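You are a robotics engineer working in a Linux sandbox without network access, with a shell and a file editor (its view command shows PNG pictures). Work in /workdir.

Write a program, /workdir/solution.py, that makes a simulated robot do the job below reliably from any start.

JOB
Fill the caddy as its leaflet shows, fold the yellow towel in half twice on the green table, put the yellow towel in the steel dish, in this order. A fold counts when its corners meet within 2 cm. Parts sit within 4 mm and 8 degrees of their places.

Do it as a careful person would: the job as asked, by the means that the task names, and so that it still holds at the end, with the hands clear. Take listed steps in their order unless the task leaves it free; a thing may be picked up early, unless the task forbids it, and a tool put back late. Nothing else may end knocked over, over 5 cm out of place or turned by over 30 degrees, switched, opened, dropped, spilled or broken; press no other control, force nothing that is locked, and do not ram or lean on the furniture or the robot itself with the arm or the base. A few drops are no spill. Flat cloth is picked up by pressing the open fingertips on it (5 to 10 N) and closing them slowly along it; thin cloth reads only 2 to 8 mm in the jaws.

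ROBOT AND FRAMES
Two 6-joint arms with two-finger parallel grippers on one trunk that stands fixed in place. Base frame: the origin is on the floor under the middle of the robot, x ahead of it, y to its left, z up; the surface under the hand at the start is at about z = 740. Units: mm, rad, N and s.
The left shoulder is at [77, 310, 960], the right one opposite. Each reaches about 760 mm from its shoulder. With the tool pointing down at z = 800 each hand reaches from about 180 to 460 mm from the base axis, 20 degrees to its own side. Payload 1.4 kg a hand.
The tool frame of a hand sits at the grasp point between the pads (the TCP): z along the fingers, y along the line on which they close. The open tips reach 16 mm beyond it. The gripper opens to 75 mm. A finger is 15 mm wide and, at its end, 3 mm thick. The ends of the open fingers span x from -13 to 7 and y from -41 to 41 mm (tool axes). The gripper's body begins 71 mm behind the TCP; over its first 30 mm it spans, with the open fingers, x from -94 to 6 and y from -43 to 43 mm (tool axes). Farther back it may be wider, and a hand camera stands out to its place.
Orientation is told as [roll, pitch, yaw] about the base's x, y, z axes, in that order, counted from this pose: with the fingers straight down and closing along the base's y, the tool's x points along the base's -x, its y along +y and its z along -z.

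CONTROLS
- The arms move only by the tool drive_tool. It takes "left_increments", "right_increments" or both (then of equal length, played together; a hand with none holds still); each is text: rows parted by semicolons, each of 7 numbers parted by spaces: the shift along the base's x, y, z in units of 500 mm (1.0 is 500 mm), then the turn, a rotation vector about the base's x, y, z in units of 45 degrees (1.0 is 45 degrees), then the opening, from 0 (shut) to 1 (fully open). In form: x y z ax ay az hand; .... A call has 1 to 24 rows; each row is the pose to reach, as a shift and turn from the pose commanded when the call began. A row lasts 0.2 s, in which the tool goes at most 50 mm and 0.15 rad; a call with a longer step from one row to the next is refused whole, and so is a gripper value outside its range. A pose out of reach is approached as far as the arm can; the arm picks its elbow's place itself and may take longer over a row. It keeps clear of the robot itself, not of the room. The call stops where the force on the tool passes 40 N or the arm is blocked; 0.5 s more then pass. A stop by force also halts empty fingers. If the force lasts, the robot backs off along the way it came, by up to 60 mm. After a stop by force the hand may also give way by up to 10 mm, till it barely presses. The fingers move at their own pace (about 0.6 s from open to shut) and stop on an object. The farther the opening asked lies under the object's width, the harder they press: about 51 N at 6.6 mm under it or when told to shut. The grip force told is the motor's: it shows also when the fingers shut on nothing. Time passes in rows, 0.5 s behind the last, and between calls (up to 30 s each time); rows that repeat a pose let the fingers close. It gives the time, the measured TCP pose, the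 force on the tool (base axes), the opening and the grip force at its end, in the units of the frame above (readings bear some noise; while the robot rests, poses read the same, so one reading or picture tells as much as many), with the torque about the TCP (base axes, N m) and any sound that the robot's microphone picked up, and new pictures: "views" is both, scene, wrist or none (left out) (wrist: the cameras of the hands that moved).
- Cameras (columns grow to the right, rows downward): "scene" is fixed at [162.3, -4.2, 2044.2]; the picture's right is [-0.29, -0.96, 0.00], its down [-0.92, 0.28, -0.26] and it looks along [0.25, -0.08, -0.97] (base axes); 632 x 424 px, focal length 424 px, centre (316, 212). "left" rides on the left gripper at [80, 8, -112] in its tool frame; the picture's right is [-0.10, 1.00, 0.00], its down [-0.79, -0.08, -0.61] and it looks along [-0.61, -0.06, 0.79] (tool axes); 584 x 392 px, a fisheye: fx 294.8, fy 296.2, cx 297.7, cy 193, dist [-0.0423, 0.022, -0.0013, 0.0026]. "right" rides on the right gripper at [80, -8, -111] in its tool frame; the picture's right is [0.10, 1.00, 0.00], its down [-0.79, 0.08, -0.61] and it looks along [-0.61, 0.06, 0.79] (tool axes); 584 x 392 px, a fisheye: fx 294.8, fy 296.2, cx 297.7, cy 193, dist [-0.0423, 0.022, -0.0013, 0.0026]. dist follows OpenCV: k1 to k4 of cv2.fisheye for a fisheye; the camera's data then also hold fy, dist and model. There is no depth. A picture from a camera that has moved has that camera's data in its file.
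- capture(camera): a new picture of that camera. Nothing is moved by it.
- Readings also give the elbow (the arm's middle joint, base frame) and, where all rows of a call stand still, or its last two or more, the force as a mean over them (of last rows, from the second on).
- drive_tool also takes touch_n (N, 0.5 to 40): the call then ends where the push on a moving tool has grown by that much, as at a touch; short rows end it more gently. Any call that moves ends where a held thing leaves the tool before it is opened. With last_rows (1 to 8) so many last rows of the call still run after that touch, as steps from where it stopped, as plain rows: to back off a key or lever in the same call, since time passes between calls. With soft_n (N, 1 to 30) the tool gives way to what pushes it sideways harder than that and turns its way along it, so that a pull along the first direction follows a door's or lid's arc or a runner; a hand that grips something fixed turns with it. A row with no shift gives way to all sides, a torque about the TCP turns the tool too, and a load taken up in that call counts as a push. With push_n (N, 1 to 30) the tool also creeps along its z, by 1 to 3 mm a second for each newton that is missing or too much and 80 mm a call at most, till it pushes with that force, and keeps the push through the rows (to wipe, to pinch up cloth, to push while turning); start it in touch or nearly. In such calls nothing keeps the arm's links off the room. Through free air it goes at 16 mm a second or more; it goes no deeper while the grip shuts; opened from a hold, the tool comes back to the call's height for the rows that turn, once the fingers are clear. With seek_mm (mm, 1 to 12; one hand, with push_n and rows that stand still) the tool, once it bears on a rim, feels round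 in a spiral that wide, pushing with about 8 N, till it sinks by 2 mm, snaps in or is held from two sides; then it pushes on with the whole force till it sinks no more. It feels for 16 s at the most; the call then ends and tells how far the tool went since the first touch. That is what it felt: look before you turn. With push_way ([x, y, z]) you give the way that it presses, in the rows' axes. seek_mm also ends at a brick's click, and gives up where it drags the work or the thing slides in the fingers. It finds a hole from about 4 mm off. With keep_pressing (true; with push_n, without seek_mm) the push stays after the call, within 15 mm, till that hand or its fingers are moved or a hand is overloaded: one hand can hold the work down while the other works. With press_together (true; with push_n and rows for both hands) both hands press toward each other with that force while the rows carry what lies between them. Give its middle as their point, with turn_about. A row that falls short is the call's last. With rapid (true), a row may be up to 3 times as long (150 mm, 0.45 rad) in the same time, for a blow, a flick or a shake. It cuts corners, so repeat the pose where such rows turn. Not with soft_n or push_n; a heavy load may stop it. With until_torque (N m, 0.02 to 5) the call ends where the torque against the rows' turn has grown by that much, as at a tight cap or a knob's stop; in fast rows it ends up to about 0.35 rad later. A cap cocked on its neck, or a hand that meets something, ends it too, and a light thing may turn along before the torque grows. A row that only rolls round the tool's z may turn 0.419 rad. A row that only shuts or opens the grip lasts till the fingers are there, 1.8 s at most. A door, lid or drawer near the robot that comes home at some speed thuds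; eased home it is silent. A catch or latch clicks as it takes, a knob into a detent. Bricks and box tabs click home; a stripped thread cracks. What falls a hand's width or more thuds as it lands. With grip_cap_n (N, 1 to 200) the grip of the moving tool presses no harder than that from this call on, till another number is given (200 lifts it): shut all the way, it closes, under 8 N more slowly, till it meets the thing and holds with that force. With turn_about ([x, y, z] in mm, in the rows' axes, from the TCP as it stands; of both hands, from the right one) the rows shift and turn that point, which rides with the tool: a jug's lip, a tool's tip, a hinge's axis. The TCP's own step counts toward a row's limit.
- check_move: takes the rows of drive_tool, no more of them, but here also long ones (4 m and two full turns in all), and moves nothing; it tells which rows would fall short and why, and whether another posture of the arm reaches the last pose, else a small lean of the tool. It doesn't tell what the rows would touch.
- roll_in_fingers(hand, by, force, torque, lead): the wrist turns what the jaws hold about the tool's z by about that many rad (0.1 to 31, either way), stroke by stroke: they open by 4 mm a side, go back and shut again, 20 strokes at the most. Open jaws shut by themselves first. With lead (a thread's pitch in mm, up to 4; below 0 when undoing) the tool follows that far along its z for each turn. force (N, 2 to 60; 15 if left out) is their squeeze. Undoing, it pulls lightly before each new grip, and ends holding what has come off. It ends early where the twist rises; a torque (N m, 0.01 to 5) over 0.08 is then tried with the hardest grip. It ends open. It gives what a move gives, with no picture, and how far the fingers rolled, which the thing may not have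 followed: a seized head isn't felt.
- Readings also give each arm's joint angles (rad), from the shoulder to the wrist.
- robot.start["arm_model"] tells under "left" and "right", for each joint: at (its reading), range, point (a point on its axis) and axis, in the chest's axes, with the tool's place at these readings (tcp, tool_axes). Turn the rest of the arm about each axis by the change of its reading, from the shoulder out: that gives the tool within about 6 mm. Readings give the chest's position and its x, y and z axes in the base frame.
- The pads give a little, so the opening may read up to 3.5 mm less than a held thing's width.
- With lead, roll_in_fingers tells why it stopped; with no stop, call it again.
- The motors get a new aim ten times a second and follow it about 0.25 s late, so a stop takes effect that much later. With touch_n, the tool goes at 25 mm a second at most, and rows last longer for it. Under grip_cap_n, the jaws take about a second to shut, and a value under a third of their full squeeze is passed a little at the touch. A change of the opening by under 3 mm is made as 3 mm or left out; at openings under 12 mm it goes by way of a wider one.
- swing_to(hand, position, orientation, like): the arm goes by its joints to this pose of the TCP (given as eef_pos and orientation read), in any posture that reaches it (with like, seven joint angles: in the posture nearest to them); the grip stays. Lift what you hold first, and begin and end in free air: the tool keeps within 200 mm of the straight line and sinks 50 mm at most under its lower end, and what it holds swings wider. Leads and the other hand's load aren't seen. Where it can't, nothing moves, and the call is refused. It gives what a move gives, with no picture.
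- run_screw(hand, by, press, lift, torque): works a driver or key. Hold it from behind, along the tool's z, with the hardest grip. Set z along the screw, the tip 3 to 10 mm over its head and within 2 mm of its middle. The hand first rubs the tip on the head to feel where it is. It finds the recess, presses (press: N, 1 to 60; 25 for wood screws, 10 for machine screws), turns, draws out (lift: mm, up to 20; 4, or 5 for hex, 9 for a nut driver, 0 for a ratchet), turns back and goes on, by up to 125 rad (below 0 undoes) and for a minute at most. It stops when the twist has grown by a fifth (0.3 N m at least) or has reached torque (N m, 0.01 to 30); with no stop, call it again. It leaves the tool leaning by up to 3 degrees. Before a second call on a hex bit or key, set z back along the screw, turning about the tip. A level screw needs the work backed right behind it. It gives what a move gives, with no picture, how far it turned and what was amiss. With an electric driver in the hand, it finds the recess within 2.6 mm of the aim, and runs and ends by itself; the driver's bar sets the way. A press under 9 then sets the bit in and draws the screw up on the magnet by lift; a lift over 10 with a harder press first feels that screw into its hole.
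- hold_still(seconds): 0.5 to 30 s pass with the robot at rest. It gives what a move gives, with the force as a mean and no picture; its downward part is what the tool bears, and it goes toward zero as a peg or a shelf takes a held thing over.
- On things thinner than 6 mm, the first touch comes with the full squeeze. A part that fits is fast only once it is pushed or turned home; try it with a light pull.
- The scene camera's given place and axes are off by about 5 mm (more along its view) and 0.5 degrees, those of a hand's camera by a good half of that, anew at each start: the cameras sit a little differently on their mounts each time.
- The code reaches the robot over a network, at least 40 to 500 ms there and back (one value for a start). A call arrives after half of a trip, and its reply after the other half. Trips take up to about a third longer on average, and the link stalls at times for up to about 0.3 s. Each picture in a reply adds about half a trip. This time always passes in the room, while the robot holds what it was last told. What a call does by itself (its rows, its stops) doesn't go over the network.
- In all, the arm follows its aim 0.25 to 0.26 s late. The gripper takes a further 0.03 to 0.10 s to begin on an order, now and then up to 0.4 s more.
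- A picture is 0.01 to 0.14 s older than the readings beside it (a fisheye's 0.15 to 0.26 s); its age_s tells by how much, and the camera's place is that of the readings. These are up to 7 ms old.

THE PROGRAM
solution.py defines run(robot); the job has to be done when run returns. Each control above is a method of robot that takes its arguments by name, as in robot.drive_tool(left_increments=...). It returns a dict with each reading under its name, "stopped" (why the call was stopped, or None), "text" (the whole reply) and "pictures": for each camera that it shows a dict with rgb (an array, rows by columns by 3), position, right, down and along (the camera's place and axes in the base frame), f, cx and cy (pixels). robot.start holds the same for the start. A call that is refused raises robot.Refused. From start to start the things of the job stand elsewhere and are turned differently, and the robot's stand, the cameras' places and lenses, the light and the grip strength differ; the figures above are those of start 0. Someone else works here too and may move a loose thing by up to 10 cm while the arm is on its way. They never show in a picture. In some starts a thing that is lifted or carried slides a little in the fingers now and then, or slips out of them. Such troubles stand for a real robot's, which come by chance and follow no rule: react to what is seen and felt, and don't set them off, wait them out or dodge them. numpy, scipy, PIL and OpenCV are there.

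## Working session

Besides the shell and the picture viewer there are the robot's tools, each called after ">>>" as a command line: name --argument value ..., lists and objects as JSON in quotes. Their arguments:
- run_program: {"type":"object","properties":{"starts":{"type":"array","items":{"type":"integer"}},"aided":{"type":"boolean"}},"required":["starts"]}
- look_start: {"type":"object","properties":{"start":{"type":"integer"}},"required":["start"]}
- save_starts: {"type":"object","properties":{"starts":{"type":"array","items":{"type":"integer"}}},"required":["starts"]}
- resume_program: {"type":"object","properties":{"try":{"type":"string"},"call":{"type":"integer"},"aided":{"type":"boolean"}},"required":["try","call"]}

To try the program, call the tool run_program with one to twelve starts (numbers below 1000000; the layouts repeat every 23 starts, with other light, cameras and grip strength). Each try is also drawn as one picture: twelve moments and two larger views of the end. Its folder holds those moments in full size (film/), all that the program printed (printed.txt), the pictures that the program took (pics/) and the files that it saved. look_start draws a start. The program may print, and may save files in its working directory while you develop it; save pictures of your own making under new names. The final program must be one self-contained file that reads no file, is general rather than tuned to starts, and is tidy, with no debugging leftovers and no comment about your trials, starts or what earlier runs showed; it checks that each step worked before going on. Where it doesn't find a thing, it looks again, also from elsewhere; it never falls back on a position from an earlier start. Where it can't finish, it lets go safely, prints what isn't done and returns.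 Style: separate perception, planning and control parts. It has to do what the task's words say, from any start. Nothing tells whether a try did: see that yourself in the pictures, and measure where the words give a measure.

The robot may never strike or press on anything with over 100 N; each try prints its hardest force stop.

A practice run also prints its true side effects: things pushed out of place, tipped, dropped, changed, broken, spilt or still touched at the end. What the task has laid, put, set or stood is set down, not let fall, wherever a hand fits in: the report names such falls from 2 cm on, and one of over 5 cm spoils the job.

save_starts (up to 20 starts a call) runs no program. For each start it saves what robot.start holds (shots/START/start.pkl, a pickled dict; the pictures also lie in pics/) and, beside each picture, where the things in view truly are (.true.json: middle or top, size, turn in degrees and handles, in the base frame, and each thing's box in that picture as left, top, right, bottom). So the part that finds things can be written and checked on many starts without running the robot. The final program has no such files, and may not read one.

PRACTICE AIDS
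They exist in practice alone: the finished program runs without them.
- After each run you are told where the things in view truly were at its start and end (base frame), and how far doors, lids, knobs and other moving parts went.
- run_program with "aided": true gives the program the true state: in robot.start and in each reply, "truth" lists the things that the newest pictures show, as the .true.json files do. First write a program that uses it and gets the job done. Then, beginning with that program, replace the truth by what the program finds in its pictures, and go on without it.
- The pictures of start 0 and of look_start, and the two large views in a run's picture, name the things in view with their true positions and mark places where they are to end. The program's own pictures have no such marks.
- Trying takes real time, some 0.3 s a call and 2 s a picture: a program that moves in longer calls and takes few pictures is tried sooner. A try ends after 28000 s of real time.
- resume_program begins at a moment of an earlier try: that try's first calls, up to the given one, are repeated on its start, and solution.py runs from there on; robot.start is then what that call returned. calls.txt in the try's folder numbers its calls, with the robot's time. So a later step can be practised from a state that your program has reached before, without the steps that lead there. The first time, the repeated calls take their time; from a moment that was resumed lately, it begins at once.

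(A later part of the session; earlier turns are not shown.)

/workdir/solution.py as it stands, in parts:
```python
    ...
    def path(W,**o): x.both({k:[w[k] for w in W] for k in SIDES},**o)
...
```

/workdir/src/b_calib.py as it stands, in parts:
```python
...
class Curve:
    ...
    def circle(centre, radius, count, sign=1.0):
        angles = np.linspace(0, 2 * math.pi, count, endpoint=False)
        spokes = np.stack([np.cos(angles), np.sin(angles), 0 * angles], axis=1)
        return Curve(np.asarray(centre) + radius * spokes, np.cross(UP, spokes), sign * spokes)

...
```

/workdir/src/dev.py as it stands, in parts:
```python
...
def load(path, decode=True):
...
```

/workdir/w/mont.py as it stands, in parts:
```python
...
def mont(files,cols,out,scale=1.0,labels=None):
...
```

```bash
cd /workdir; cat src/e_space.py src/f_rig.py src/g_moves.py
```

```text
from d_towel import *  # build: drop

# ======================================================================================
# Planning: free space, routes and viewpoints
# ======================================================================================
FULL_OPENING = 75.0
TIP_REACH = 19.0
ROW_STEP, ROW_TURN = 45.0, 0.13


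def other(side):
    return SIDES[1 - SIDES.index(side)]


def straight(start, end, step=ROW_STEP, turn=ROW_TURN):
    """Poses along a straight line, at most `step` mm and `turn` rad apart."""
    twist = start.twist_to(end)
    count = max(1, math.ceil(max(np.linalg.norm(twist[:3]) / step, np.linalg.norm(twist[3:]) / turn) - 1e-6))
    return [start.nudged(twist * (k + 1) / count) for k in range(count)]


@functools.lru_cache(maxsize=None)
def hand_balls(side, opening):
    """The hand as balls (x, y, z, radius) in its tool frame."""
    balls = []
    for sign in (1.0, -1.0):
        for z in (TIP_REACH - 2, 8.0, 0.0, -8.0, -16.0, -24.0, -32.0, -42.0, -54.0):
            thick, far = finger_thickness(z), finger_far_edge(z)
            for share in np.linspace(0.0, 1.0, 2 + int((6.0 - far) / 12)):
                x = 5.0 + share * (far - 4.0)
                balls.append((x, sign * (opening / 2 + 1.0 + thick * (1.0 - 0.6 * share) - 2.0), z, 2.0))
                balls.append((x, sign * (opening / 2 + 2.0), z, 2.0))
    balls += [(x, y, -72.0, 13.0) for x in np.linspace(-88, -5, 6) for y in np.linspace(-38, 38, 6)]
    balls += [(-44.0, 0.0, z, 33.0) for z in (-105.0, -135.0, -165.0)]
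    across = 8.0 if side == "left" else -8.0
    balls += [(x, across, -122.0, 7.0) for x in np.linspace(-5, 65, 6)] + [(88.0, across, -121.0, 22.0)]
    return np.array(balls)


def tip_pose(point, axes):
    """The hand with these axes whose fingertips reach down to `point`."""
    tips = axes @ np.array([0.0, 0.0, TIP_REACH])
    lowest = tips[2] - 6.5 * abs(axes[2, 0])
    return Pose(np.asarray(point, float) - (tips[0], tips[1], lowest), axes)


class Space:
    """What the arms must keep clear of, and ways for them that do."""

    def __init__(self, calibration):
        self.calibration = calibration
        self.kinematics = {side: errors.kinematics for side, errors in calibration.errors.items()}
        self.obstacles = {"robot": Block.box(Pose((-40.0, 0.0, 640.0), np.eye(3)), (105.0, 480.0, 350.0))}
        for side in SIDES:
            self.obstacles[side + " shoulder"] = Post(self.kinematics[side].base, [(0.0, 60.0), (290.0, 60.0)])
        self.arms = {}

    def reaches(self, side, pose, least=0.04):
        kinematics = self.kinematics[side]
        margin = kinematics.margin(pose)
        if margin < least - 0.1 or margin > least + 0.25:
            return margin > least
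        return kinematics.margin(self.calibration.reading_for(side, pose)) > least

    def balls(self, side, pose, opening, load=None):
        """The hand, what it holds (balls in the tool frame), the wrist and the forearm as balls."""
        hand = hand_balls(side, round(opening))
        hand = hand if load is None else np.vstack([hand, load])
        kinematics = self.kinematics[side]
        joints = kinematics.chain(kinematics.inverse(pose)[0])[1]
        links = [joints[3] + share * (joints[2] - joints[3]) for share in np.linspace(0.0, 0.8, 5)]
        links += [joints[4], (joints[3] + joints[4]) / 2]
        return np.vstack([np.column_stack([pose.to_world(hand[:, :3]), hand[:, 3]]),
                          np.column_stack([links, np.full(len(links), 38.0)])])

    def note_arm(self, side, pose, opening):
        balls = self.balls(side, pose, opening)
        self.arms[side] = balls

    @staticmethod
    def gap(first, second):
        """The least distance between two sets of balls."""
        return float(np.min(distance.cdist(first[:, :3], second[:, :3]) - first[:, 3:] - second[:, 3]))

    def clearance(self, side, pose, opening, load=None, ignore=()):
        """The least distance from the arm to the things, the robot's body and (unless ignored) the other arm."""
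        balls = self.balls(side, pose, opening, load)
        gaps = [np.min(thing.distance(balls[:, :3]) - balls[:, 3])
                for name, thing in self.obstacles.items() if name not in ignore]
        bulky = balls[balls[:, 3] > 5.0]
        gaps.append(np.min(bulky[:, 2] - bulky[:, 3]) - TABLE_Z)
        if other(side) in self.arms and "arm" not in ignore:
            gaps.append(self.gap(balls, self.arms[other(side)]) - 10.0)
        return float(min(gaps))

    def lifted(self, side, pose, z):
        """The pose at another height, drawn back toward the shoulder as far as reach demands."""
        back = -heading(self.kinematics[side].azimuth(pose.p))
        for retreat in np.arange(0.0, 200.0, 12.0):
            trial = Pose(at_height(pose.p + retreat * back, z), pose.R)
            if self.reaches(side, trial):
                return trial
        return None

    def sweep(self, side, start, end):
        """Poses on the way that the joints take from one pose to another, with the height kept even."""
        kinematics = self.kinematics[side]
        first, last = kinematics.inverse(start)[0], kinematics.inverse(end)[0]
        count = max(len(straight(start, end)), math.ceil(np.abs(last - first)[0] * 550 / ROW_STEP),
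                    math.ceil(np.abs(last - first)[3:].max() / ROW_TURN * 0.8))
        poses = []
        for share in np.arange(1, count) / count:
            pose = kinematics.forward(first + share * (last - first))
            level = Pose(at_height(pose.p, start.p[2] + share * (end.p[2] - start.p[2])), pose.R)
            poses.append(level if kinematics.margin(level) > 0.12 else pose)
        return poses + [end]

    def route(self, side, start, goal, opening, load=None, ignore=(), margin=18.0):
        """True poses that lead from start to goal, as low as the things between them allow; None if none do."""
        ends = [self.clearance(side, pose, opening, load, ignore) for pose in (start, goal)]
        best = (-np.inf, None)
        low, high = sorted((start.p[2], goal.p[2]))
        for z in [None] + [z for z in np.arange(low + 30.0, max(high, 1000.0) + 31.0, 35.0)]:
            first, last = (pose if z is None or pose.p[2] >= z else self.lifted(side, pose, z)
                           for pose in (start, goal))
            if first is None or last is None:
                continue
            way = (straight(start, first) if first is not start else []) + self.sweep(side, first, last)
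            way += straight(last, goal) if last is not goal else []
            slack = np.inf
            for before, after in zip([start] + way, way):
                for pose in (before.toward(after, 0.5), after):
                    need = min(margin, *(end - 1.0 + 0.15 * np.linalg.norm((pose.p - place.p)[:2])
                                         for end, place in zip(ends, (start, goal))))
                    slack = min(slack, self.clearance(side, pose, opening, load, ignore) - need)
                if slack < best[0]:
                    break
            if slack > best[0] and all(self.reaches(side, pose, 0.0) for pose in way):
                best = (slack, way)
            if best[0] >= 0.0:
                break
        return best[1] if best[0] > -0.5 * margin else None

    def viewpoint(self, side, points, heights, near=None, avoid=(), turns=(0.0, 0.5, -0.5, 1.1, -1.1, 1.6, -1.6)):
        """The hand pose whose camera shows most of the points, seen steeply; None if there is none."""
        mount, kinematics = self.calibration.mounts[side], self.kinematics[side]
        middle = points.mean(axis=0)
        azimuth = kinematics.azimuth(middle)
        trials = []
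        for turn, tilt, height, aim in itertools.product(turns, (-0.15, 0.0, 0.2, 0.4, 0.6, 0.8), heights,
                                                         (0.15, 0.3, 0.45)):
            axes = rot_z(azimuth) @ rot((0.0, -tilt, 0.0)) @ rot_z(turn) @ FINGERS_DOWN
            sight = axes @ np.array([-math.sin(aim), 0.0, math.cos(aim)])
            eye = middle + sight * height / sight[2]
            pose = Pose(eye - axes @ mount.p, axes)
            if sight[2] > -0.4 or kinematics.margin(pose) < 0.0:
                continue
            local = (points - eye) @ axes
            ahead, across = np.arctan2(-local[:, 0], local[:, 2]), np.arctan2(local[:, 1], local[:, 2])
            shown = (ahead > 0.05) & (ahead < 0.52) & (np.abs(across) < 0.8)
            steep = (eye - points)[:, 2] / np.linalg.norm(eye - points, axis=1)
            score = np.mean(shown * steep) - 0.02 * abs(turn) - 0.05 * abs(aim - 0.3)
            score -= 0.0 if near is None else 1e-4 * np.linalg.norm(pose.p - near.p)
            score -= sum(0.5 for seen in avoid if np.linalg.norm(seen - eye) < 70.0)
            trials.append((score, pose))
        for score, pose in sorted(trials, key=lambda trial: -trial[0]):
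            if self.reaches(side, pose) and self.clearance(side, pose, FULL_OPENING) > 25.0:
                return pose
        return None
from e_space import *  # build: drop

# ======================================================================================
# Control: the arms, moved in true poses
# ======================================================================================
MOST_ROWS = 24
JOINT_STIFFNESS = 1000.0 * np.array([80.0, 80.0, 80.0, 10.0, 10.0, 10.0])


class Arm:
    """One arm's latest readings and the pose that it was last told to take."""

    def __init__(self, side, start):
        self.side = side
        self.kinematics = Kinematics(start["arm_model"][side], np.array(start["chest position"], float))
        self.take(start)
        self.aim, self.opening = self.read, FULL_OPENING
        self.nominal_mount = self.read.inverse() @ Camera(start["pictures"][side]).pose

    def take(self, reply):
        def reading(name):
            return np.array(reply[f"{self.side}_{name}"], float)

        turn = Rotation.from_euler("xyz", reading("orientation")).as_matrix()
        self.read = Pose(reading("eef_pos"), turn @ FINGERS_DOWN)
        self.q = reading("joint angles")[list(Kinematics.MOVING)]
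        self.force = reading("mean force" if f"{self.side}_mean force" in reply else "wrist_force")
        self.width = float(reading("grip_width"))

    def give(self, pose, force, point):
        """How far the command must lie beyond `pose` for the hand to exert `force` at `point`."""
        q = self.kinematics.inverse(pose)[0]
        tool, points, axes = self.kinematics.chain(q)
        torques = np.cross(axes, point - points) @ force
        return tool.twist_to(self.kinematics.forward(q + torques / JOINT_STIFFNESS))


class Rig:
    """Drives the robot: turns true poses into rows, follows the commands and takes pictures."""

    def __init__(self, robot):
        self.robot = robot
        self.arms = {side: Arm(side, robot.start) for side in SIDES}
        self.kinematics = {side: arm.kinematics for side, arm in self.arms.items()}
        self.calibration = Calibration(self.kinematics)
        self.reply = robot.start
        for side, arm in self.arms.items():
            view = View(side, robot.start["pictures"][side], arm.read, arm.q, arm.width)
            self.calibration.mounts[side] = measure_mount([view], arm.nominal_mount)

    def hand(self, side):
        """Where the hand truly is."""
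        return self.calibration.true_tool(side, self.arms[side].read, self.arms[side].q)

    def drive(self, paths, openings=None, **options):
        """Play commanded poses (and openings in mm) row by row; tells whether all rows ran."""
        openings = openings or {}
        count = max(len(rows) for rows in (*paths.values(), *openings.values()))
        for first in range(0, count, MOST_ROWS):
            arguments = {}
            for side in {*paths, *openings}:
                arm = self.arms[side]
                path, widths = paths.get(side, [arm.aim]), openings.get(side, [arm.opening])
                rows = []
                for k in range(first, min(count, first + MOST_ROWS)):
                    pose, width = path[min(k, len(path) - 1)], widths[min(k, len(widths) - 1)]
                    twist = arm.aim.twist_to(pose)
                    numbers = [*twist[:3] / 500, *twist[3:] / (math.pi / 4), np.clip(width / FULL_OPENING, 0, 1)]
                    rows.append(" ".join(f"{number:.5f}" for number in numbers))
                arguments[f"{side}_increments"] = "; ".join(rows)
                arm.aim, arm.opening = pose, width
            self.take(self.robot.drive_tool(views="none", **arguments, **options))
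            cut_short = self.reply["stopped"] is not None or "out of reach" in self.reply["text"]
            if cut_short or "push_n" in options:
                for side in paths:
                    self.arms[side].aim = self.arms[side].read
            if cut_short:
                return False
        return True

    def take(self, reply):
        self.reply = reply
        for arm in self.arms.values():
            arm.take(reply)

    def follow(self, ways, step=45.0, turn=0.13, rest=1, openings=None, **options):
        """Move the hands through true poses on straight lines; all hands pass their n-th pose together."""
        paths = {side: [] for side in ways}
        for k in range(max(len(way) for way in ways.values())):
            legs = {}
            for side, way in ways.items():
                start = paths[side][-1] if paths[side] else self.arms[side].aim
                legs[side] = (start, self.calibration.reading_for(side, way[min(k, len(way) - 1)]))
            count = max(len(straight(start, end, step, turn)) for start, end in legs.values())
            for side, (start, end) in legs.items():
                paths[side] += [start.toward(end, (n + 1) / count) for n in range(count)]
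        return self.drive({side: path + path[-1:] * rest for side, path in paths.items()}, openings, **options)

    def move(self, side, *way, opening=None, **options):
        return self.follow({side: way}, openings=None if opening is None else {side: [opening]}, **options)

    def resync(self, *sides):
        """In free air: take the command to be where the arm has come to rest."""
        for side in sides:
            self.arms[side].aim = self.arms[side].read

    def nudge(self, twists, step=20.0, rest=1, **options):
        """Shift the commands by these twists, whatever they were."""
        paths = {side: straight(self.arms[side].aim, self.arms[side].aim.nudged(twist), step, 0.1)
                 for side, twist in twists.items()}
        return self.drive({side: path + path[-1:] * rest for side, path in paths.items()}, **options)

    def settle(self, goals, tolerance=0.6, rounds=3):
        """Correct the commands until the hands rest at these true poses."""
        for _ in range(rounds):
            misses = {side: self.hand(side).twist_to(goal) for side, goal in goals.items()}
            misses = {side: miss for side, miss in misses.items()
                      if max(np.linalg.norm(miss[:3]), 60 * np.linalg.norm(miss[3:])) > tolerance}
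            if not misses or not self.nudge(misses):
                break

    def grip(self, openings, rows=4, **options):
        """Bring the fingers to these openings (mm) evenly over so many rows."""
        ramps = {side: list(np.linspace(self.arms[side].opening, width, rows + 1)[1:])
                 for side, width in openings.items()}
        return self.drive({}, ramps, **options)

    def picture(self, side):
        """A new view from the resting hand, placed by the arm's model."""
        arm = self.arms[side]
        picture = self.robot.capture(camera=side)["pictures"][side]
        read = Camera(picture).pose @ arm.nominal_mount.inverse()
        view = View(side, picture, read, arm.kinematics.inverse(read)[0], arm.width)
        view.mask_hand(self.calibration.mounts[side])
        self.calibration.place(view)
        return view
from f_rig import *  # build: drop


class Trouble(Exception):
    """A step did not go as planned; whoever asked for it may look again and retry."""


class Operator:
    """Planned moves and looks, shared by the steps of the job."""

    def __init__(self, robot):
        self.rig = Rig(robot)
        self.calibration = self.rig.calibration
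        self.space = Space(self.calibration)
        self.loads = {side: None for side in SIDES}

    def note_arms(self):
        for side in SIDES:
            self.space.note_arm(side, self.rig.hand(side), self.rig.arms[side].opening)

    def go(self, side, goal, opening=None, ignore=(), **options):
        """Take the hand to a true pose through free air."""
        self.note_arms()
        width = max(self.rig.arms[side].width, opening or 0.0)
        way = self.space.route(side, self.rig.hand(side), goal, width, self.loads[side], ignore)
        if way is None:
            raise Trouble(f"the {side} hand has no free way")
        if not self.rig.move(side, *way, opening=opening, **{"step": 49.5, "turn": 0.148, **options}):
            raise Trouble(f"the {side} hand was stopped on its way")

    def rest_pose(self, side):
        sign = 1.0 if side == "left" else -1.0
        return Pose((280.0, sign * 480.0, 970.0), hand_axes(sign * 0.6, 0.1))

    def park(self, side):
        if np.linalg.norm(self.rig.hand(side).p - self.rest_pose(side).p) > 30.0:
            self.go(side, self.rest_pose(side))

    def look(self, side):
        view = self.rig.picture(side)
        self.calibration.absorb(view, CADDY_HOLES, lambda eye, points: np.zeros(len(points), bool))
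        return view

    def view(self, side, points, heights, avoid=()):
        """Move the open hand to where its camera shows the points, and look."""
        self.note_arms()
        pose = self.space.viewpoint(side, np.atleast_2d(points), heights, self.rig.hand(side), avoid)
        if pose is None:
            raise Trouble(f"the {side} hand has no place to look from")
        self.go(side, pose, FULL_OPENING)
        return self.look(side)
```

```bash
cd /workdir; cat src/x0.py solution.py src/dev.py w/pics.py w/tops.py
```

```text
"""dev-only: aided experiment helpers"""
from g_moves import *
import dev, pickle, time
np.set_printoptions(precision=1,suppress=True,linewidth=170)
def log(*a):
    with open('dbg.txt','a') as f: print(*a,file=f)
class X(Operator):
    def __init__(s,robot):
        s.robot=dev.Recorder(robot); super().__init__(s.robot); s.cal=s.calibration; s.T=s.robot.truth; s.K=s.rig.kinematics
    def save(s,tag):
        r=s.robot; s.robot=s.rig.robot=None; pickle.dump((s,r.n),open(f'state_{tag}.pkl','wb')); s.robot=s.rig.robot=r; log('saved',tag,'call',r.n)
    @staticmethod
    def resume(robot,path):
        s,n=pickle.load(open(path,'rb')); s.robot=s.rig.robot=dev.Recorder(robot); s.robot.truth.update({**s.T,**s.robot.truth}); s.T=s.robot.truth; s.robot.n=n; return s
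    def tow(s,tag=''):
        t=s.T['yellow towel']; c=np.array(t['own_corners']); log(s.robot.n,tag,'corners',c.astype(int).tolist(),'open',t['lies_open'],'top',t['top_z'],'' if t['call']==s.robot.n else 'OLD'); return c
    def reach(s,side,p,yaw=None,tilt=0.0,rise=0,lean=True):
        """tips at p; tilt radial (lean ok) or about closing axis"""
        az=s.K[side].azimuth(p); yaw=az if yaw is None else yaw
        for t in np.arange(tilt,1.3,0.05):
            R=rot(-t*heading(az+math.pi/2))@hand_axes(yaw) if lean else hand_axes(yaw,t*np.sign(math.cos(yaw-az)))
            P=tip_pose(p,R)
            if s.space.reaches(side,P) and s.space.reaches(side,P.shifted((0,0,rise))): return P
    def go(s,side,goal,opening=None,**o):
        try: super().go(side,goal,opening,**o)
        except Trouble as e:
            log('TROUBLE',e,s.robot.n,goal.p,[l[:200] for l in s.rig.reply['text'].split('\n') if 'reach' in l or 'stopped' in l])
            if 'free way' in str(e): s.rig.move(side,*s.space.sweep(side,s.rig.hand(side),goal),opening=opening)
    def both(s,ways,**o):
        ok=s.rig.follow(ways,**o)
        if not ok: log('SHORT',s.robot.n,[l[:200] for l in s.rig.reply['text'].split('\n') if 'reach' in l or 'stopped' in l])
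        return ok
    def calibrate(s,sides=SIDES):
        cad=s.T['wooden caddy']; c=np.array(cad['centre']); s.cal.set_caddy([c[0],c[1],math.radians(cad['yaw'])])
        s.cal.set_table([*s.T['green table']['top'][:2],0]); s.tab=np.array(s.T['green table']['top'])
        s.space.obstacles['leaflet']=Block.box(Pose(s.tab+[250,300,133],np.eye(3)),(110,260,133))
        s.space.obstacles['dish']=Block.box(Pose(s.tab+[-165,-385,15],np.eye(3)),(108,143,15))
        s.space.obstacles['caddy']=Block.box(Pose(at_height(c,785),rot_z(math.radians(cad['yaw']))),(110,56,48))
        for side in SIDES: s.look(side)
        for side in sides:
            s.park(other(side)); eyes=[]
            for h in (300,220): eyes.append(s.view(side,at_height(c,764),(h,),avoid=eyes).camera.pose.p)
        s.park('left')
    def top(s,M,tag,C=()):
        c=np.array(s.T['yellow towel']['own_corners'])
        im=np.nan_to_num(M.rgb).clip(0,255).astype(np.uint8)[::-1,::-1,::-1].copy(); px=lambda q:(int(M.grid.shape[1]-1-M.grid.cells(q)[1]),int(M.grid.shape[0]-1-M.grid.cells(q)[0]))
        for i,q in enumerate(c): cv2.putText(im,str(i),(px(q)[0]-4,px(q)[1]+4),0,.4,(0,0,255),1)
        for q in C[:5]: cv2.putText(im,'%.1f'%q.flaw,(px(q.point-30*q.inward)[0]-10,px(q.point-30*q.inward)[1]+4),0,.4,(255,255,255),1)
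        o=px(M.middle); o=np.clip(o,150,M.grid.shape[0]-150); cv2.imwrite(f'top_{s.robot.n:03d}_{tag}.png',im[o[1]-150:o[1]+150,o[0]-150:o[0]+150]); pickle.dump((M.grid,M.rgb,M.quality,M.bare,c),open(f'map_{s.robot.n:03d}.pkl','wb'))
    def survey(s,tag,side='right',size=150,heights=(300,360,420),cell=2.0):
        mid=at_height(s.T['yellow towel']['centre'],743); M=TowelMap(mid,225*cell,cell); pts=mid+np.array([(a,b,0) for a in (-size,0,size) for b in (-size,0,size)])
        for k in range(4):
            M.add(s.view(side,pts,heights,avoid=M.eyes)); pts=M.doubtful(0.12)
            if len(pts)<3: break
            pts=pts[::3]; pts=pts+(pts-M.middle)/np.linalg.norm(pts-M.middle,axis=1)[:,None]*25
        c=s.tow(tag); C=M.corners(); log(' views',k+1,'area',M.area,'found',[(q.point[:2].round().tolist(),round(q.flaw,1),round(float(np.linalg.norm(c-q.point,axis=1).min()))) for q in C[:5]])
        s.top(M,tag,C); return M,c
    def near(s,M,c):
        q=min(M.corners(),key=lambda q:np.linalg.norm(q.point-c))
        if np.linalg.norm(q.point-c)>30: log('corner not found',c); d=unit(at_height(M.middle-c,0)); return Corner(at_height(c,743),rot_z(-.785)@d,rot_z(.785)@d,9,0)
        return q
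    def pinch(s,poses,opening=40,force=6,rows=6,lift=25,shot=False):
        rig=s.rig
        for k,P in poses.items(): s.go(k,P.shifted((0,0,45)),opening)
        s.both({k:[P.shifted((0,0,8))] for k,P in poses.items()},step=25); rig.settle({k:P.shifted((0,0,8)) for k,P in poses.items()},1.0,2)
        up={k:rig.arms[k].aim for k in poses}; f0={k:rig.arms[k].force for k in poses}
        rig.nudge({k:np.array([0,0,-8,0,0,0])+rig.arms[k].give(P,-force*UP,P.to_world((0,0,16))) for k,P in poses.items()},step=10,rest=2)
        for k,P in poses.items(): log(s.robot.n,k,'press dev',P.twist_to(rig.hand(k))[:3],'f',rig.arms[k].force-f0[k],'tilt',round(math.degrees(math.acos(min(1,-P.R[2,2])))))
        if shot:
            for k in poses: rig.picture(k)
        if not rig.grip({k:0 for k in poses},rows): log('cut',rig.reply['stopped'][:70]); rig.grip({k:0 for k in poses},2)
        rig.drive({k:straight(rig.arms[k].aim,up[k].shifted((0,0,lift-8)),12,.1)+[up[k].shifted((0,0,lift-8))] for k in poses})
        for k in poses:
            log(s.robot.n,k,'width',rig.arms[k].width)
            if shot: rig.picture(k)
        return {k:rig.arms[k].width>1.0 for k in poses}
    def release(s,sides,opening=40,lift=60):
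        s.rig.grip({k:opening for k in sides},3); s.rig.follow({k:[s.space.lifted(k,s.rig.hand(k),s.rig.hand(k).p[2]+lift)] for k in sides},step=25)
    def take(s,side,q,along,sign=1,across=None,side_in=16,**o):
        """ridge along edge `along` of corner q"""
        for op in (40,52,64):
            n=unit(np.cross(UP,along)); n=n*np.sign(n@q.inward); oth=q.ahead if abs(q.ahead@along)<.7 else q.behind
            pt=q.point+side_in*along+oth*(op/2+5)/max(oth@n,.6)
            P=s.reach(side,at_height(pt,741),bearing(sign*along),rise=45,lean=False)
            if s.pinch({side:P},op,**o)[side]: return P,op
        log('TAKE FAILED'); return P,op
    def options(s,side,q,end,inward_end):
        out=[]
        for along in (q.ahead,q.behind):
            for sign in (1,-1):
                pt=at_height(q.point+28*q.inward,741); P=s.reach(side,pt,bearing(sign*along),rise=45,lean=False)
                if P is None or s.space.clearance(side,P,40,ignore=('arm',))<3: continue
                for off in (0,.3,-.3,.6,-.6,.9,-.9):
                    yaw=bearing(sign*along)+wrap(inward_end+off-bearing(q.inward)); Q=s.reach(side,at_height(end,742),yaw,rise=30)
                    if Q is not None: out.append((abs(off)+2*math.acos(min(1,-P.R[2,2]))+abs(Q.R[2,1])*2+.2*(sign<0),along,sign,Q))
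        return min(out,key=lambda o:o[0])
    def carry(s,side,q,end,inward_end,up=15):
        cost,along,sign,Q=s.options(side,q,end,inward_end); log('carry cost',cost)
        s.take(side,q,along,sign)
        s.both({side:s.space.sweep(side,s.rig.hand(side),Q.shifted((0,0,up)))},step=25)
        s.rig.move(side,Q.shifted((0,0,5)),step=15); s.release([side])
import sys; sys.path.insert(0,'/workdir/src')
from x0 import *
def run(robot):
    x=X(robot); rig=x.rig; x.calibrate(); T=x.T; tab=x.tab
    M,c=x.survey('a',size=100); q=x.near(M,c[2])
    way=heading(-0.3); x.carry('right',q,q.point+28*q.inward+way*200,bearing(-way))
    M,c=x.survey('b'); q=x.near(M,c[1])
    xn=max(280,tab[0]-280); yc=tab[1]-90
    x.carry('right',q,np.array([xn,yc+130,0]),-0.5)
    M,c=x.survey('c'); x.save('c'); q1=x.near(M,c[1]); q2=x.near(M,c[2])
    x.park('right'); h=unit(q2.point-q1.point); log('hem',np.linalg.norm(q2.point-q1.point))
    PL,opL=x.take('left',q1,h); x.both({'left':[PL.shifted((0,0,4))]}); PR,opR=x.take('right',q2,-h)
    half=278/2-16-3
    def both(xx,z): return {'left':x.reach('left',np.array([xx,yc+half,z]),-math.pi/2),'right':x.reach('right',np.array([xx,yc-half,z]),math.pi/2)}
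    def path(W,**o): x.both({k:[w[k] for w in W] for k in SIDES},**o)
    def shots(tag):
        V=[x.look(k) for k in SIDES]; x.robot.capture(camera='scene'); c=x.tow(tag); log('  f',rig.arms['left'].force,rig.arms['right'].force,rig.arms['left'].width,rig.arms['right'].width,'hands',rig.hand('left').p,rig.hand('right').p); return c
    path([both(xn+80,860),both(xn+60,1000),both(xn,1130)],step=30,rest=3); shots('hang'); x.save('hang')
    path([both(xn+70,1090),both(xn+140,1015),both(xn+235,920)],step=25); c=shots('apex')
    x0=(c[0,0]+c[3,0])/2+(rig.hand('left').p[0]+rig.hand('right').p[0]-c[1,0]-c[2,0])/2*0
    path([both(x0+150,885),both(x0+70,810)],step=20); c=shots('near'); x0=(c[0,0]+c[3,0])/2
    path([both(x0+25,750)],step=15); c=shots('down')
    x.release(SIDES); x.park('left')
    M,c=x.survey('d',size=120,cell=1.5); x.save('d')
"""Development-only helpers (recording)."""
import pickle, cv2, numpy as np, time
class Recorder:
    def __init__(self, robot):
        self._r = robot; self.Refused = robot.Refused; self.start = robot.start; self.n = 0
        self.f = open('log.pkl', 'wb'); self._save('start', {}, robot.start); self.last = robot.start; self.truth = {}
        self._truth(robot.start)
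    def _truth(self, r):
        t = r.get('truth')
        if t:
            for th in (t['things'] if isinstance(t, dict) else t):
                self.truth[th['name']] = dict(th, call=self.n)
    def _save(self, name, kw, r):
        r = dict(r); r['pictures'] = {c: dict(p, rgb=cv2.imencode('.png', p['rgb'])[1]) for c, p in r.get('pictures', {}).items()}
        pickle.dump((self.n, name, kw, r), self.f); self.f.flush()
    def __getattr__(self, name):
        fn = getattr(self._r, name)
        def call(**kw):
            self.n += 1
            r = fn(**kw); self._save(name, kw, r); self._truth(r); self.last = r
            return r
        return call
def load(path, decode=True):
    out = []
    with open(path, 'rb') as f:
        while True:
            try: n, name, kw, r = pickle.load(f)
            except (EOFError, pickle.UnpicklingError): break
            if decode:
                for p in r['pictures'].values(): p['rgb'] = cv2.imdecode(p['rgb'], 1)
            out.append((n, name, kw, r))
    return out
import sys,glob; sys.path.insert(0,'/workdir/src'); sys.path.insert(0,'/workdir/w')
import dev,cv2; from mont import mont
# usage: pics.py run[,run..] from to [cols] [scale] [cams]
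runs=sys.argv[1].split(','); a,b=int(sys.argv[2]),int(sys.argv[3]); cols=int(sys.argv[4]) if len(sys.argv)>4 else 4; sc=float(sys.argv[5]) if len(sys.argv)>5 else .75
cams=sys.argv[6] if len(sys.argv)>6 else 'slr'
ims=[];lab=[]
for run in runs:
  for n,name,kw,r in dev.load(f'/workdir/runs/{run}/log.pkl',False):
    if a<=n<=b:
        for c,p in r['pictures'].items():
            if c[0] in cams: ims.append(cv2.imdecode(p['rgb'],1)[...,::-1].copy()); lab.append(f'{run[-7:]} {n}{c[0]}')
mont(ims,cols,'/workdir/w/a.png',scale=sc,labels=lab); print(len(ims))
import sys,glob; sys.path.insert(0,'/workdir/w'); from mont import mont
import numpy as np
runs=sorted(glob.glob(f'/workdir/runs/{sys.argv[1]}*')); sc=float(sys.argv[2]) if len(sys.argv)>2 else .75
F=[sorted(glob.glob(r+'/top_*.png')) for r in runs]; n=max(map(len,F)); ims=[];lab=[]
for r,f in zip(runs,F):
    ims+=f+[np.zeros((9,9,3),np.uint8)]*(n-len(f)); lab+=[r.split('start')[-1]+' '+x.split('top_')[-1][:-4] for x in f]+['']*(n-len(f))
cols=n*max(1,int(1900/(300*sc*n)))
mont(ims,cols,'/workdir/w/a.png',scale=sc,labels=lab)
```

View /workdir/start0/pics/000_scene.png

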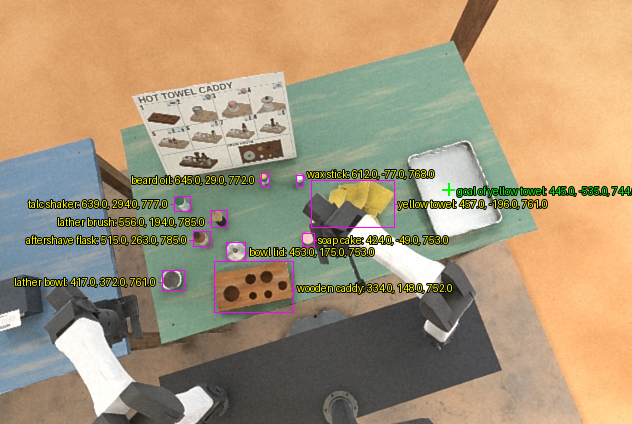

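```bash
cd /workdir; python w/pics.py 006_start7 9 24 4 0.8 l; cat w/lay.py; python - <<'E'
import json,glob
t=json.load(open(glob.glob('shots/0/pics/*scene*true.json')[0]))
for th in (t['things'] if isinstance(t,dict) else t): print({k:v for k,v in th.items() if k!='box'})
E
```

```text
16
import json,glob,numpy as np
for s in range(23):
    T={}
    for f in glob.glob(f'/workdir/shots/{s}/**/*.true.json',recursive=True):
        j=json.load(open(f)); j=j['things'] if isinstance(j,dict) else j
        for t in j: T.setdefault(t['name'],t)
    g=lambda n:(np.round(T[n].get('centre',T[n].get('top'))[:2]).astype(int).tolist(),T[n].get('yaw')) if n in T else None
    print(s,'tab',g('green table'),'cad',g('wooden caddy'),'tow',g('yellow towel'),'dish',g('steel dish'))
    if s==0: print(T['yellow towel']); print(T['steel dish']); print(T.keys())
{'name': 'wooden caddy', 'centre': [334.0, 148.0, 752.0], 'size': [220.0, 112.0, 24.0], 'yaw': -96.0, 'tilt': 0, 'foot_top_z': [740.0, 764.0]}
{'name': 'lather bowl', 'centre': [417.0, 372.0, 761.0], 'size': [58.0, 57.0, 42.0], 'yaw': -16.0, 'tilt': 0, 'foot_top_z': [740.0, 782.0]}
{'name': 'lather brush', 'centre': [556.0, 194.0, 785.0], 'size': [34.0, 34.0, 91.0], 'yaw': 5.0, 'tilt': 0, 'foot_top_z': [740.0, 831.0]}
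{'name': 'wax stick', 'centre': [612.0, -77.0, 768.0], 'size': [22.0, 22.0, 56.0], 'yaw': -128.0, 'tilt': 0, 'foot_top_z': [740.0, 796.0]}
{'name': 'aftershave flask', 'centre': [515.0, 263.0, 785.0], 'size': [36.0, 36.0, 90.0], 'yaw': 12.0, 'tilt': 0, 'foot_top_z': [740.0, 830.0]}
{'name': 'talc shaker', 'centre': [639.0, 294.0, 777.0], 'size': [28.0, 28.0, 75.0], 'yaw': -107.0, 'tilt': 0, 'foot_top_z': [740.0, 815.0]}
{'name': 'beard oil', 'centre': [645.0, 29.0, 772.0], 'size': [23.0, 23.0, 64.0], 'yaw': 129.0, 'tilt': 0, 'foot_top_z': [740.0, 804.0]}
{'name': 'soap cake', 'centre': [424.0, -49.0, 753.0], 'size': [37.0, 37.0, 26.0], 'yaw': 31.0, 'tilt': 0, 'foot_top_z': [740.0, 766.0]}
{'name': 'bowl lid', 'centre': [453.0, 175.0, 753.0], 'size': [59.0, 59.0, 26.0], 'yaw': -81.0, 'tilt': 0, 'foot_top_z': [740.0, 766.0]}
{'name': 'yellow towel', 'centre': [457.0, -196.0, 761.0], 'corners': [[378.0, -171.0, 743.0], [489.0, -355.0, 743.0], [562.0, -224.0, 744.0], [479.0, -77.0, 752.0]], 'top_z': 802.0, 'own_corners': [[446.0, -113.0, 746.0], [368.0, -255.0, 748.0], [489.0, -355.0, 743.0], [538.0, -161.0, 743.0]], 'lies_open': 0.32}
{'name': 'green table', 'top': [610.0, -150.0, 740.0], 'size': [1180.0, 700.0], 'yaw': -90.0}
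{'name': 'steel dish', 'top': [445.0, -535.0, 744.0], 'size': [204.0, 274.0], 'yaw': -90.0}
```

View /workdir/w/a.png

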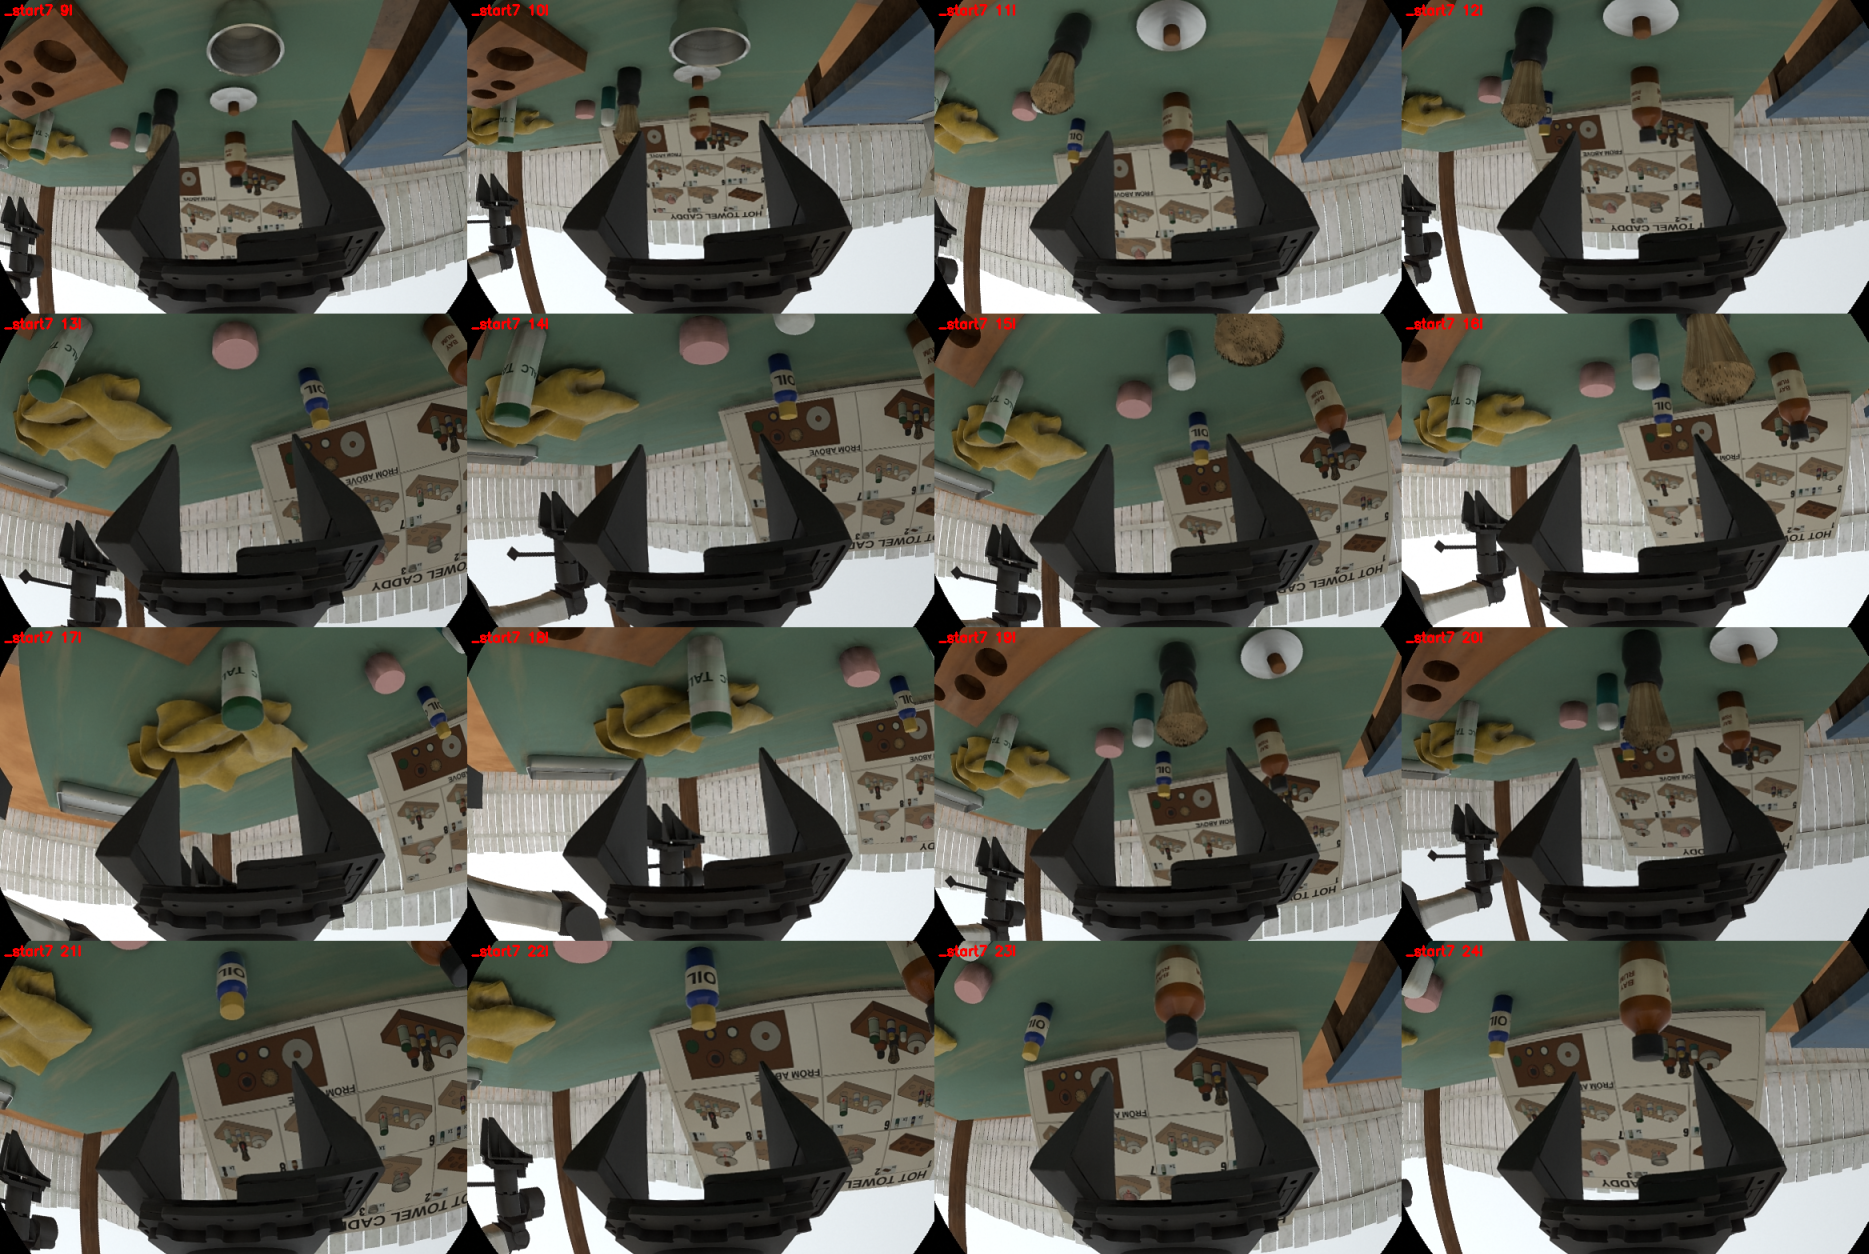

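```bash
cd /workdir; cat > w/truth.py <<'E'
import json,glob,numpy as np
NAMES={'bowl':'lather bowl','soap':'soap cake','lid':'bowl lid','wax':'wax stick','oil':'beard oil','talc':'talc shaker','flask':'aftershave flask','brush':'lather brush'}
def truth(s):
    T={}
    for f in glob.glob(f'/workdir/shots/{s}/**/*.true.json',recursive=True):
        j=json.load(open(f)); j=j['things'] if isinstance(j,dict) else j
        for t in j: T.setdefault(t['name'],t)
    return T
E
cat > w/lay2.py <<'E'
import sys; sys.path.insert(0,'/workdir/w'); from truth import *; import cv2, math
from mont import mont
ims=[]
for s in range(23):
    T=truth(s); T2=truth(s+23) if s+23<40 else {}
    for k,v in T2.items(): T.setdefault(k,v)
    im=np.full((300,440,3),255,np.uint8); px=lambda p:(int(200-p[1]*.3),int(290-p[0]*.3))
    def rect(c,sz,yaw,col):
        a=math.radians(yaw); R=np.array([[math.cos(a),-math.sin(a)],[math.sin(a),math.cos(a)]])
        cv2.polylines(im,[np.array([px(np.array(c[:2])+R@(np.array(sz[:2])/2*k)) for k in ((1,1),(1,-1),(-1,-1),(-1,1))])],True,col,1)
    for n,t in T.items():
        c=t.get('centre',t.get('top'))
        if n in NAMES.values(): cv2.circle(im,px(c),int(t['size'][0]*.15),(0,0,255),-1); cv2.putText(im,[k for k,v in NAMES.items() if v==n][0][:2],(px(c)[0]+5,px(c)[1]+3),0,.35,(0,0,0),1)
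        elif n=='yellow towel': cv2.polylines(im,[np.array([px(p) for p in t['corners']])],True,(0,180,200),2)
        elif 'size' in t: rect(c,t['size'],t['yaw'],(0,100,0) if 'table' in n else (150,80,0))
    for y in (300,-300):
        cv2.circle(im,px((60,y)),5,(0,0,0),-1); cv2.circle(im,px((60,y)),int(480*.3),(200,200,200),1); cv2.circle(im,px((60,y)),int(665*.3),(230,200,200),1)
    ims.append(im)
mont(ims,5,'/workdir/w/a.png',scale=.88,labels=[str(i) for i in range(23)])
E
python w/lay2.py; cat w/mont.py; cat w/off.py
```

```text
import sys,cv2,numpy as np
def mont(files,cols,out,scale=1.0,labels=None):
    ims=[cv2.imread(f) if isinstance(f,str) else f for f in files]
    h=max(i.shape[0] for i in ims); w=max(i.shape[1] for i in ims)
    rows=(len(ims)+cols-1)//cols
    M=np.zeros((rows*h,cols*w,3),np.uint8)
    for k,i in enumerate(ims):
        i=i.copy()
        if labels: cv2.putText(i,str(labels[k]),(5,18),0,0.55,(0,0,255),2)
        M[k//cols*h:k//cols*h+i.shape[0],k%cols*w:k%cols*w+i.shape[1]]=i
    if scale!=1: M=cv2.resize(M,None,fx=scale,fy=scale,interpolation=cv2.INTER_AREA if scale<1 else cv2.INTER_CUBIC)
    cv2.imwrite(out,M)
"""offline helpers"""
import sys,pickle,time,json; sys.path.insert(0,'/workdir/src'); sys.path.insert(0,'/workdir/w')
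from b_calib import *; import dev; from mont import mont
np.set_printoptions(precision=2,suppress=True,linewidth=170)
def tool(r,s): return Pose(r[s+'_eef_pos'],Rotation.from_euler('xyz',r[s+'_orientation']).as_matrix()@FINGERS_DOWN)
def mkview(r,s):
    return View(s,r['pictures'][s],tool(r,s),np.array(r[s+'_joint angles'])[list(Kinematics.MOVING)],r[s+'_grip_width'])
def nohide(a,b): return np.zeros(len(b),bool)
def calibrate(run,verbose=True,upto=999):
    L=dev.load(f'/workdir/runs/{run}/log.pkl'); st=L[0][3]; T={}
    for l in L:
        for t in l[3].get('truth',[]): T.setdefault(t['name'],t)
    cal=Calibration({s:Kinematics(st['arm_model'][s],np.array(st['chest position'])) for s in SIDES}); V={}
    for s in SIDES:
        v=mkview(st,s); cal.mounts[s]=measure_mount([v],v.tool_read.inverse()@v.camera.pose); v.mask_hand(cal.mounts[s]); cal.place(v); V[0,s]=v
    cal.set_table(search_table(list(V.values())))
    best=max((search_caddy(v,Grid((50,-500),(700,700),4.),np.arange(0,6.28,.1),CADDY_HOLES) for v in V.values()),key=lambda b:b[0]); cal.set_caddy(best[1])
    if verbose: print(cal.state[cal.TABLE]*[1,1,57.3],best)
    for n,name,kw,r in L[:upto]:
        for s in SIDES:
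            if s not in r['pictures'] or 't' not in r: continue
            v=mkview(r,s); v.mask_hand(cal.mounts[s]); cal.place(v); p0=v.tool; t0=time.time(); f=cal.absorb(v,CADDY_HOLES,nohide); V[n,s]=v
            if verbose: print(n,s,f,'innov',p0.twist_to(v.tool)*[1,1,1,57,57,57],'cad',cal.state[cal.CADDY]*[1,1,57.3],'tab',cal.state[cal.TABLE]*[1,1,57.3],'%.2fs'%(time.time()-t0))
    return cal,V,T,L
if __name__=='__main__':
    cal,V,T,L=calibrate(sys.argv[1]); print(T['wooden caddy']['centre'],T['wooden caddy']['yaw'],T['green table']['top'])
```

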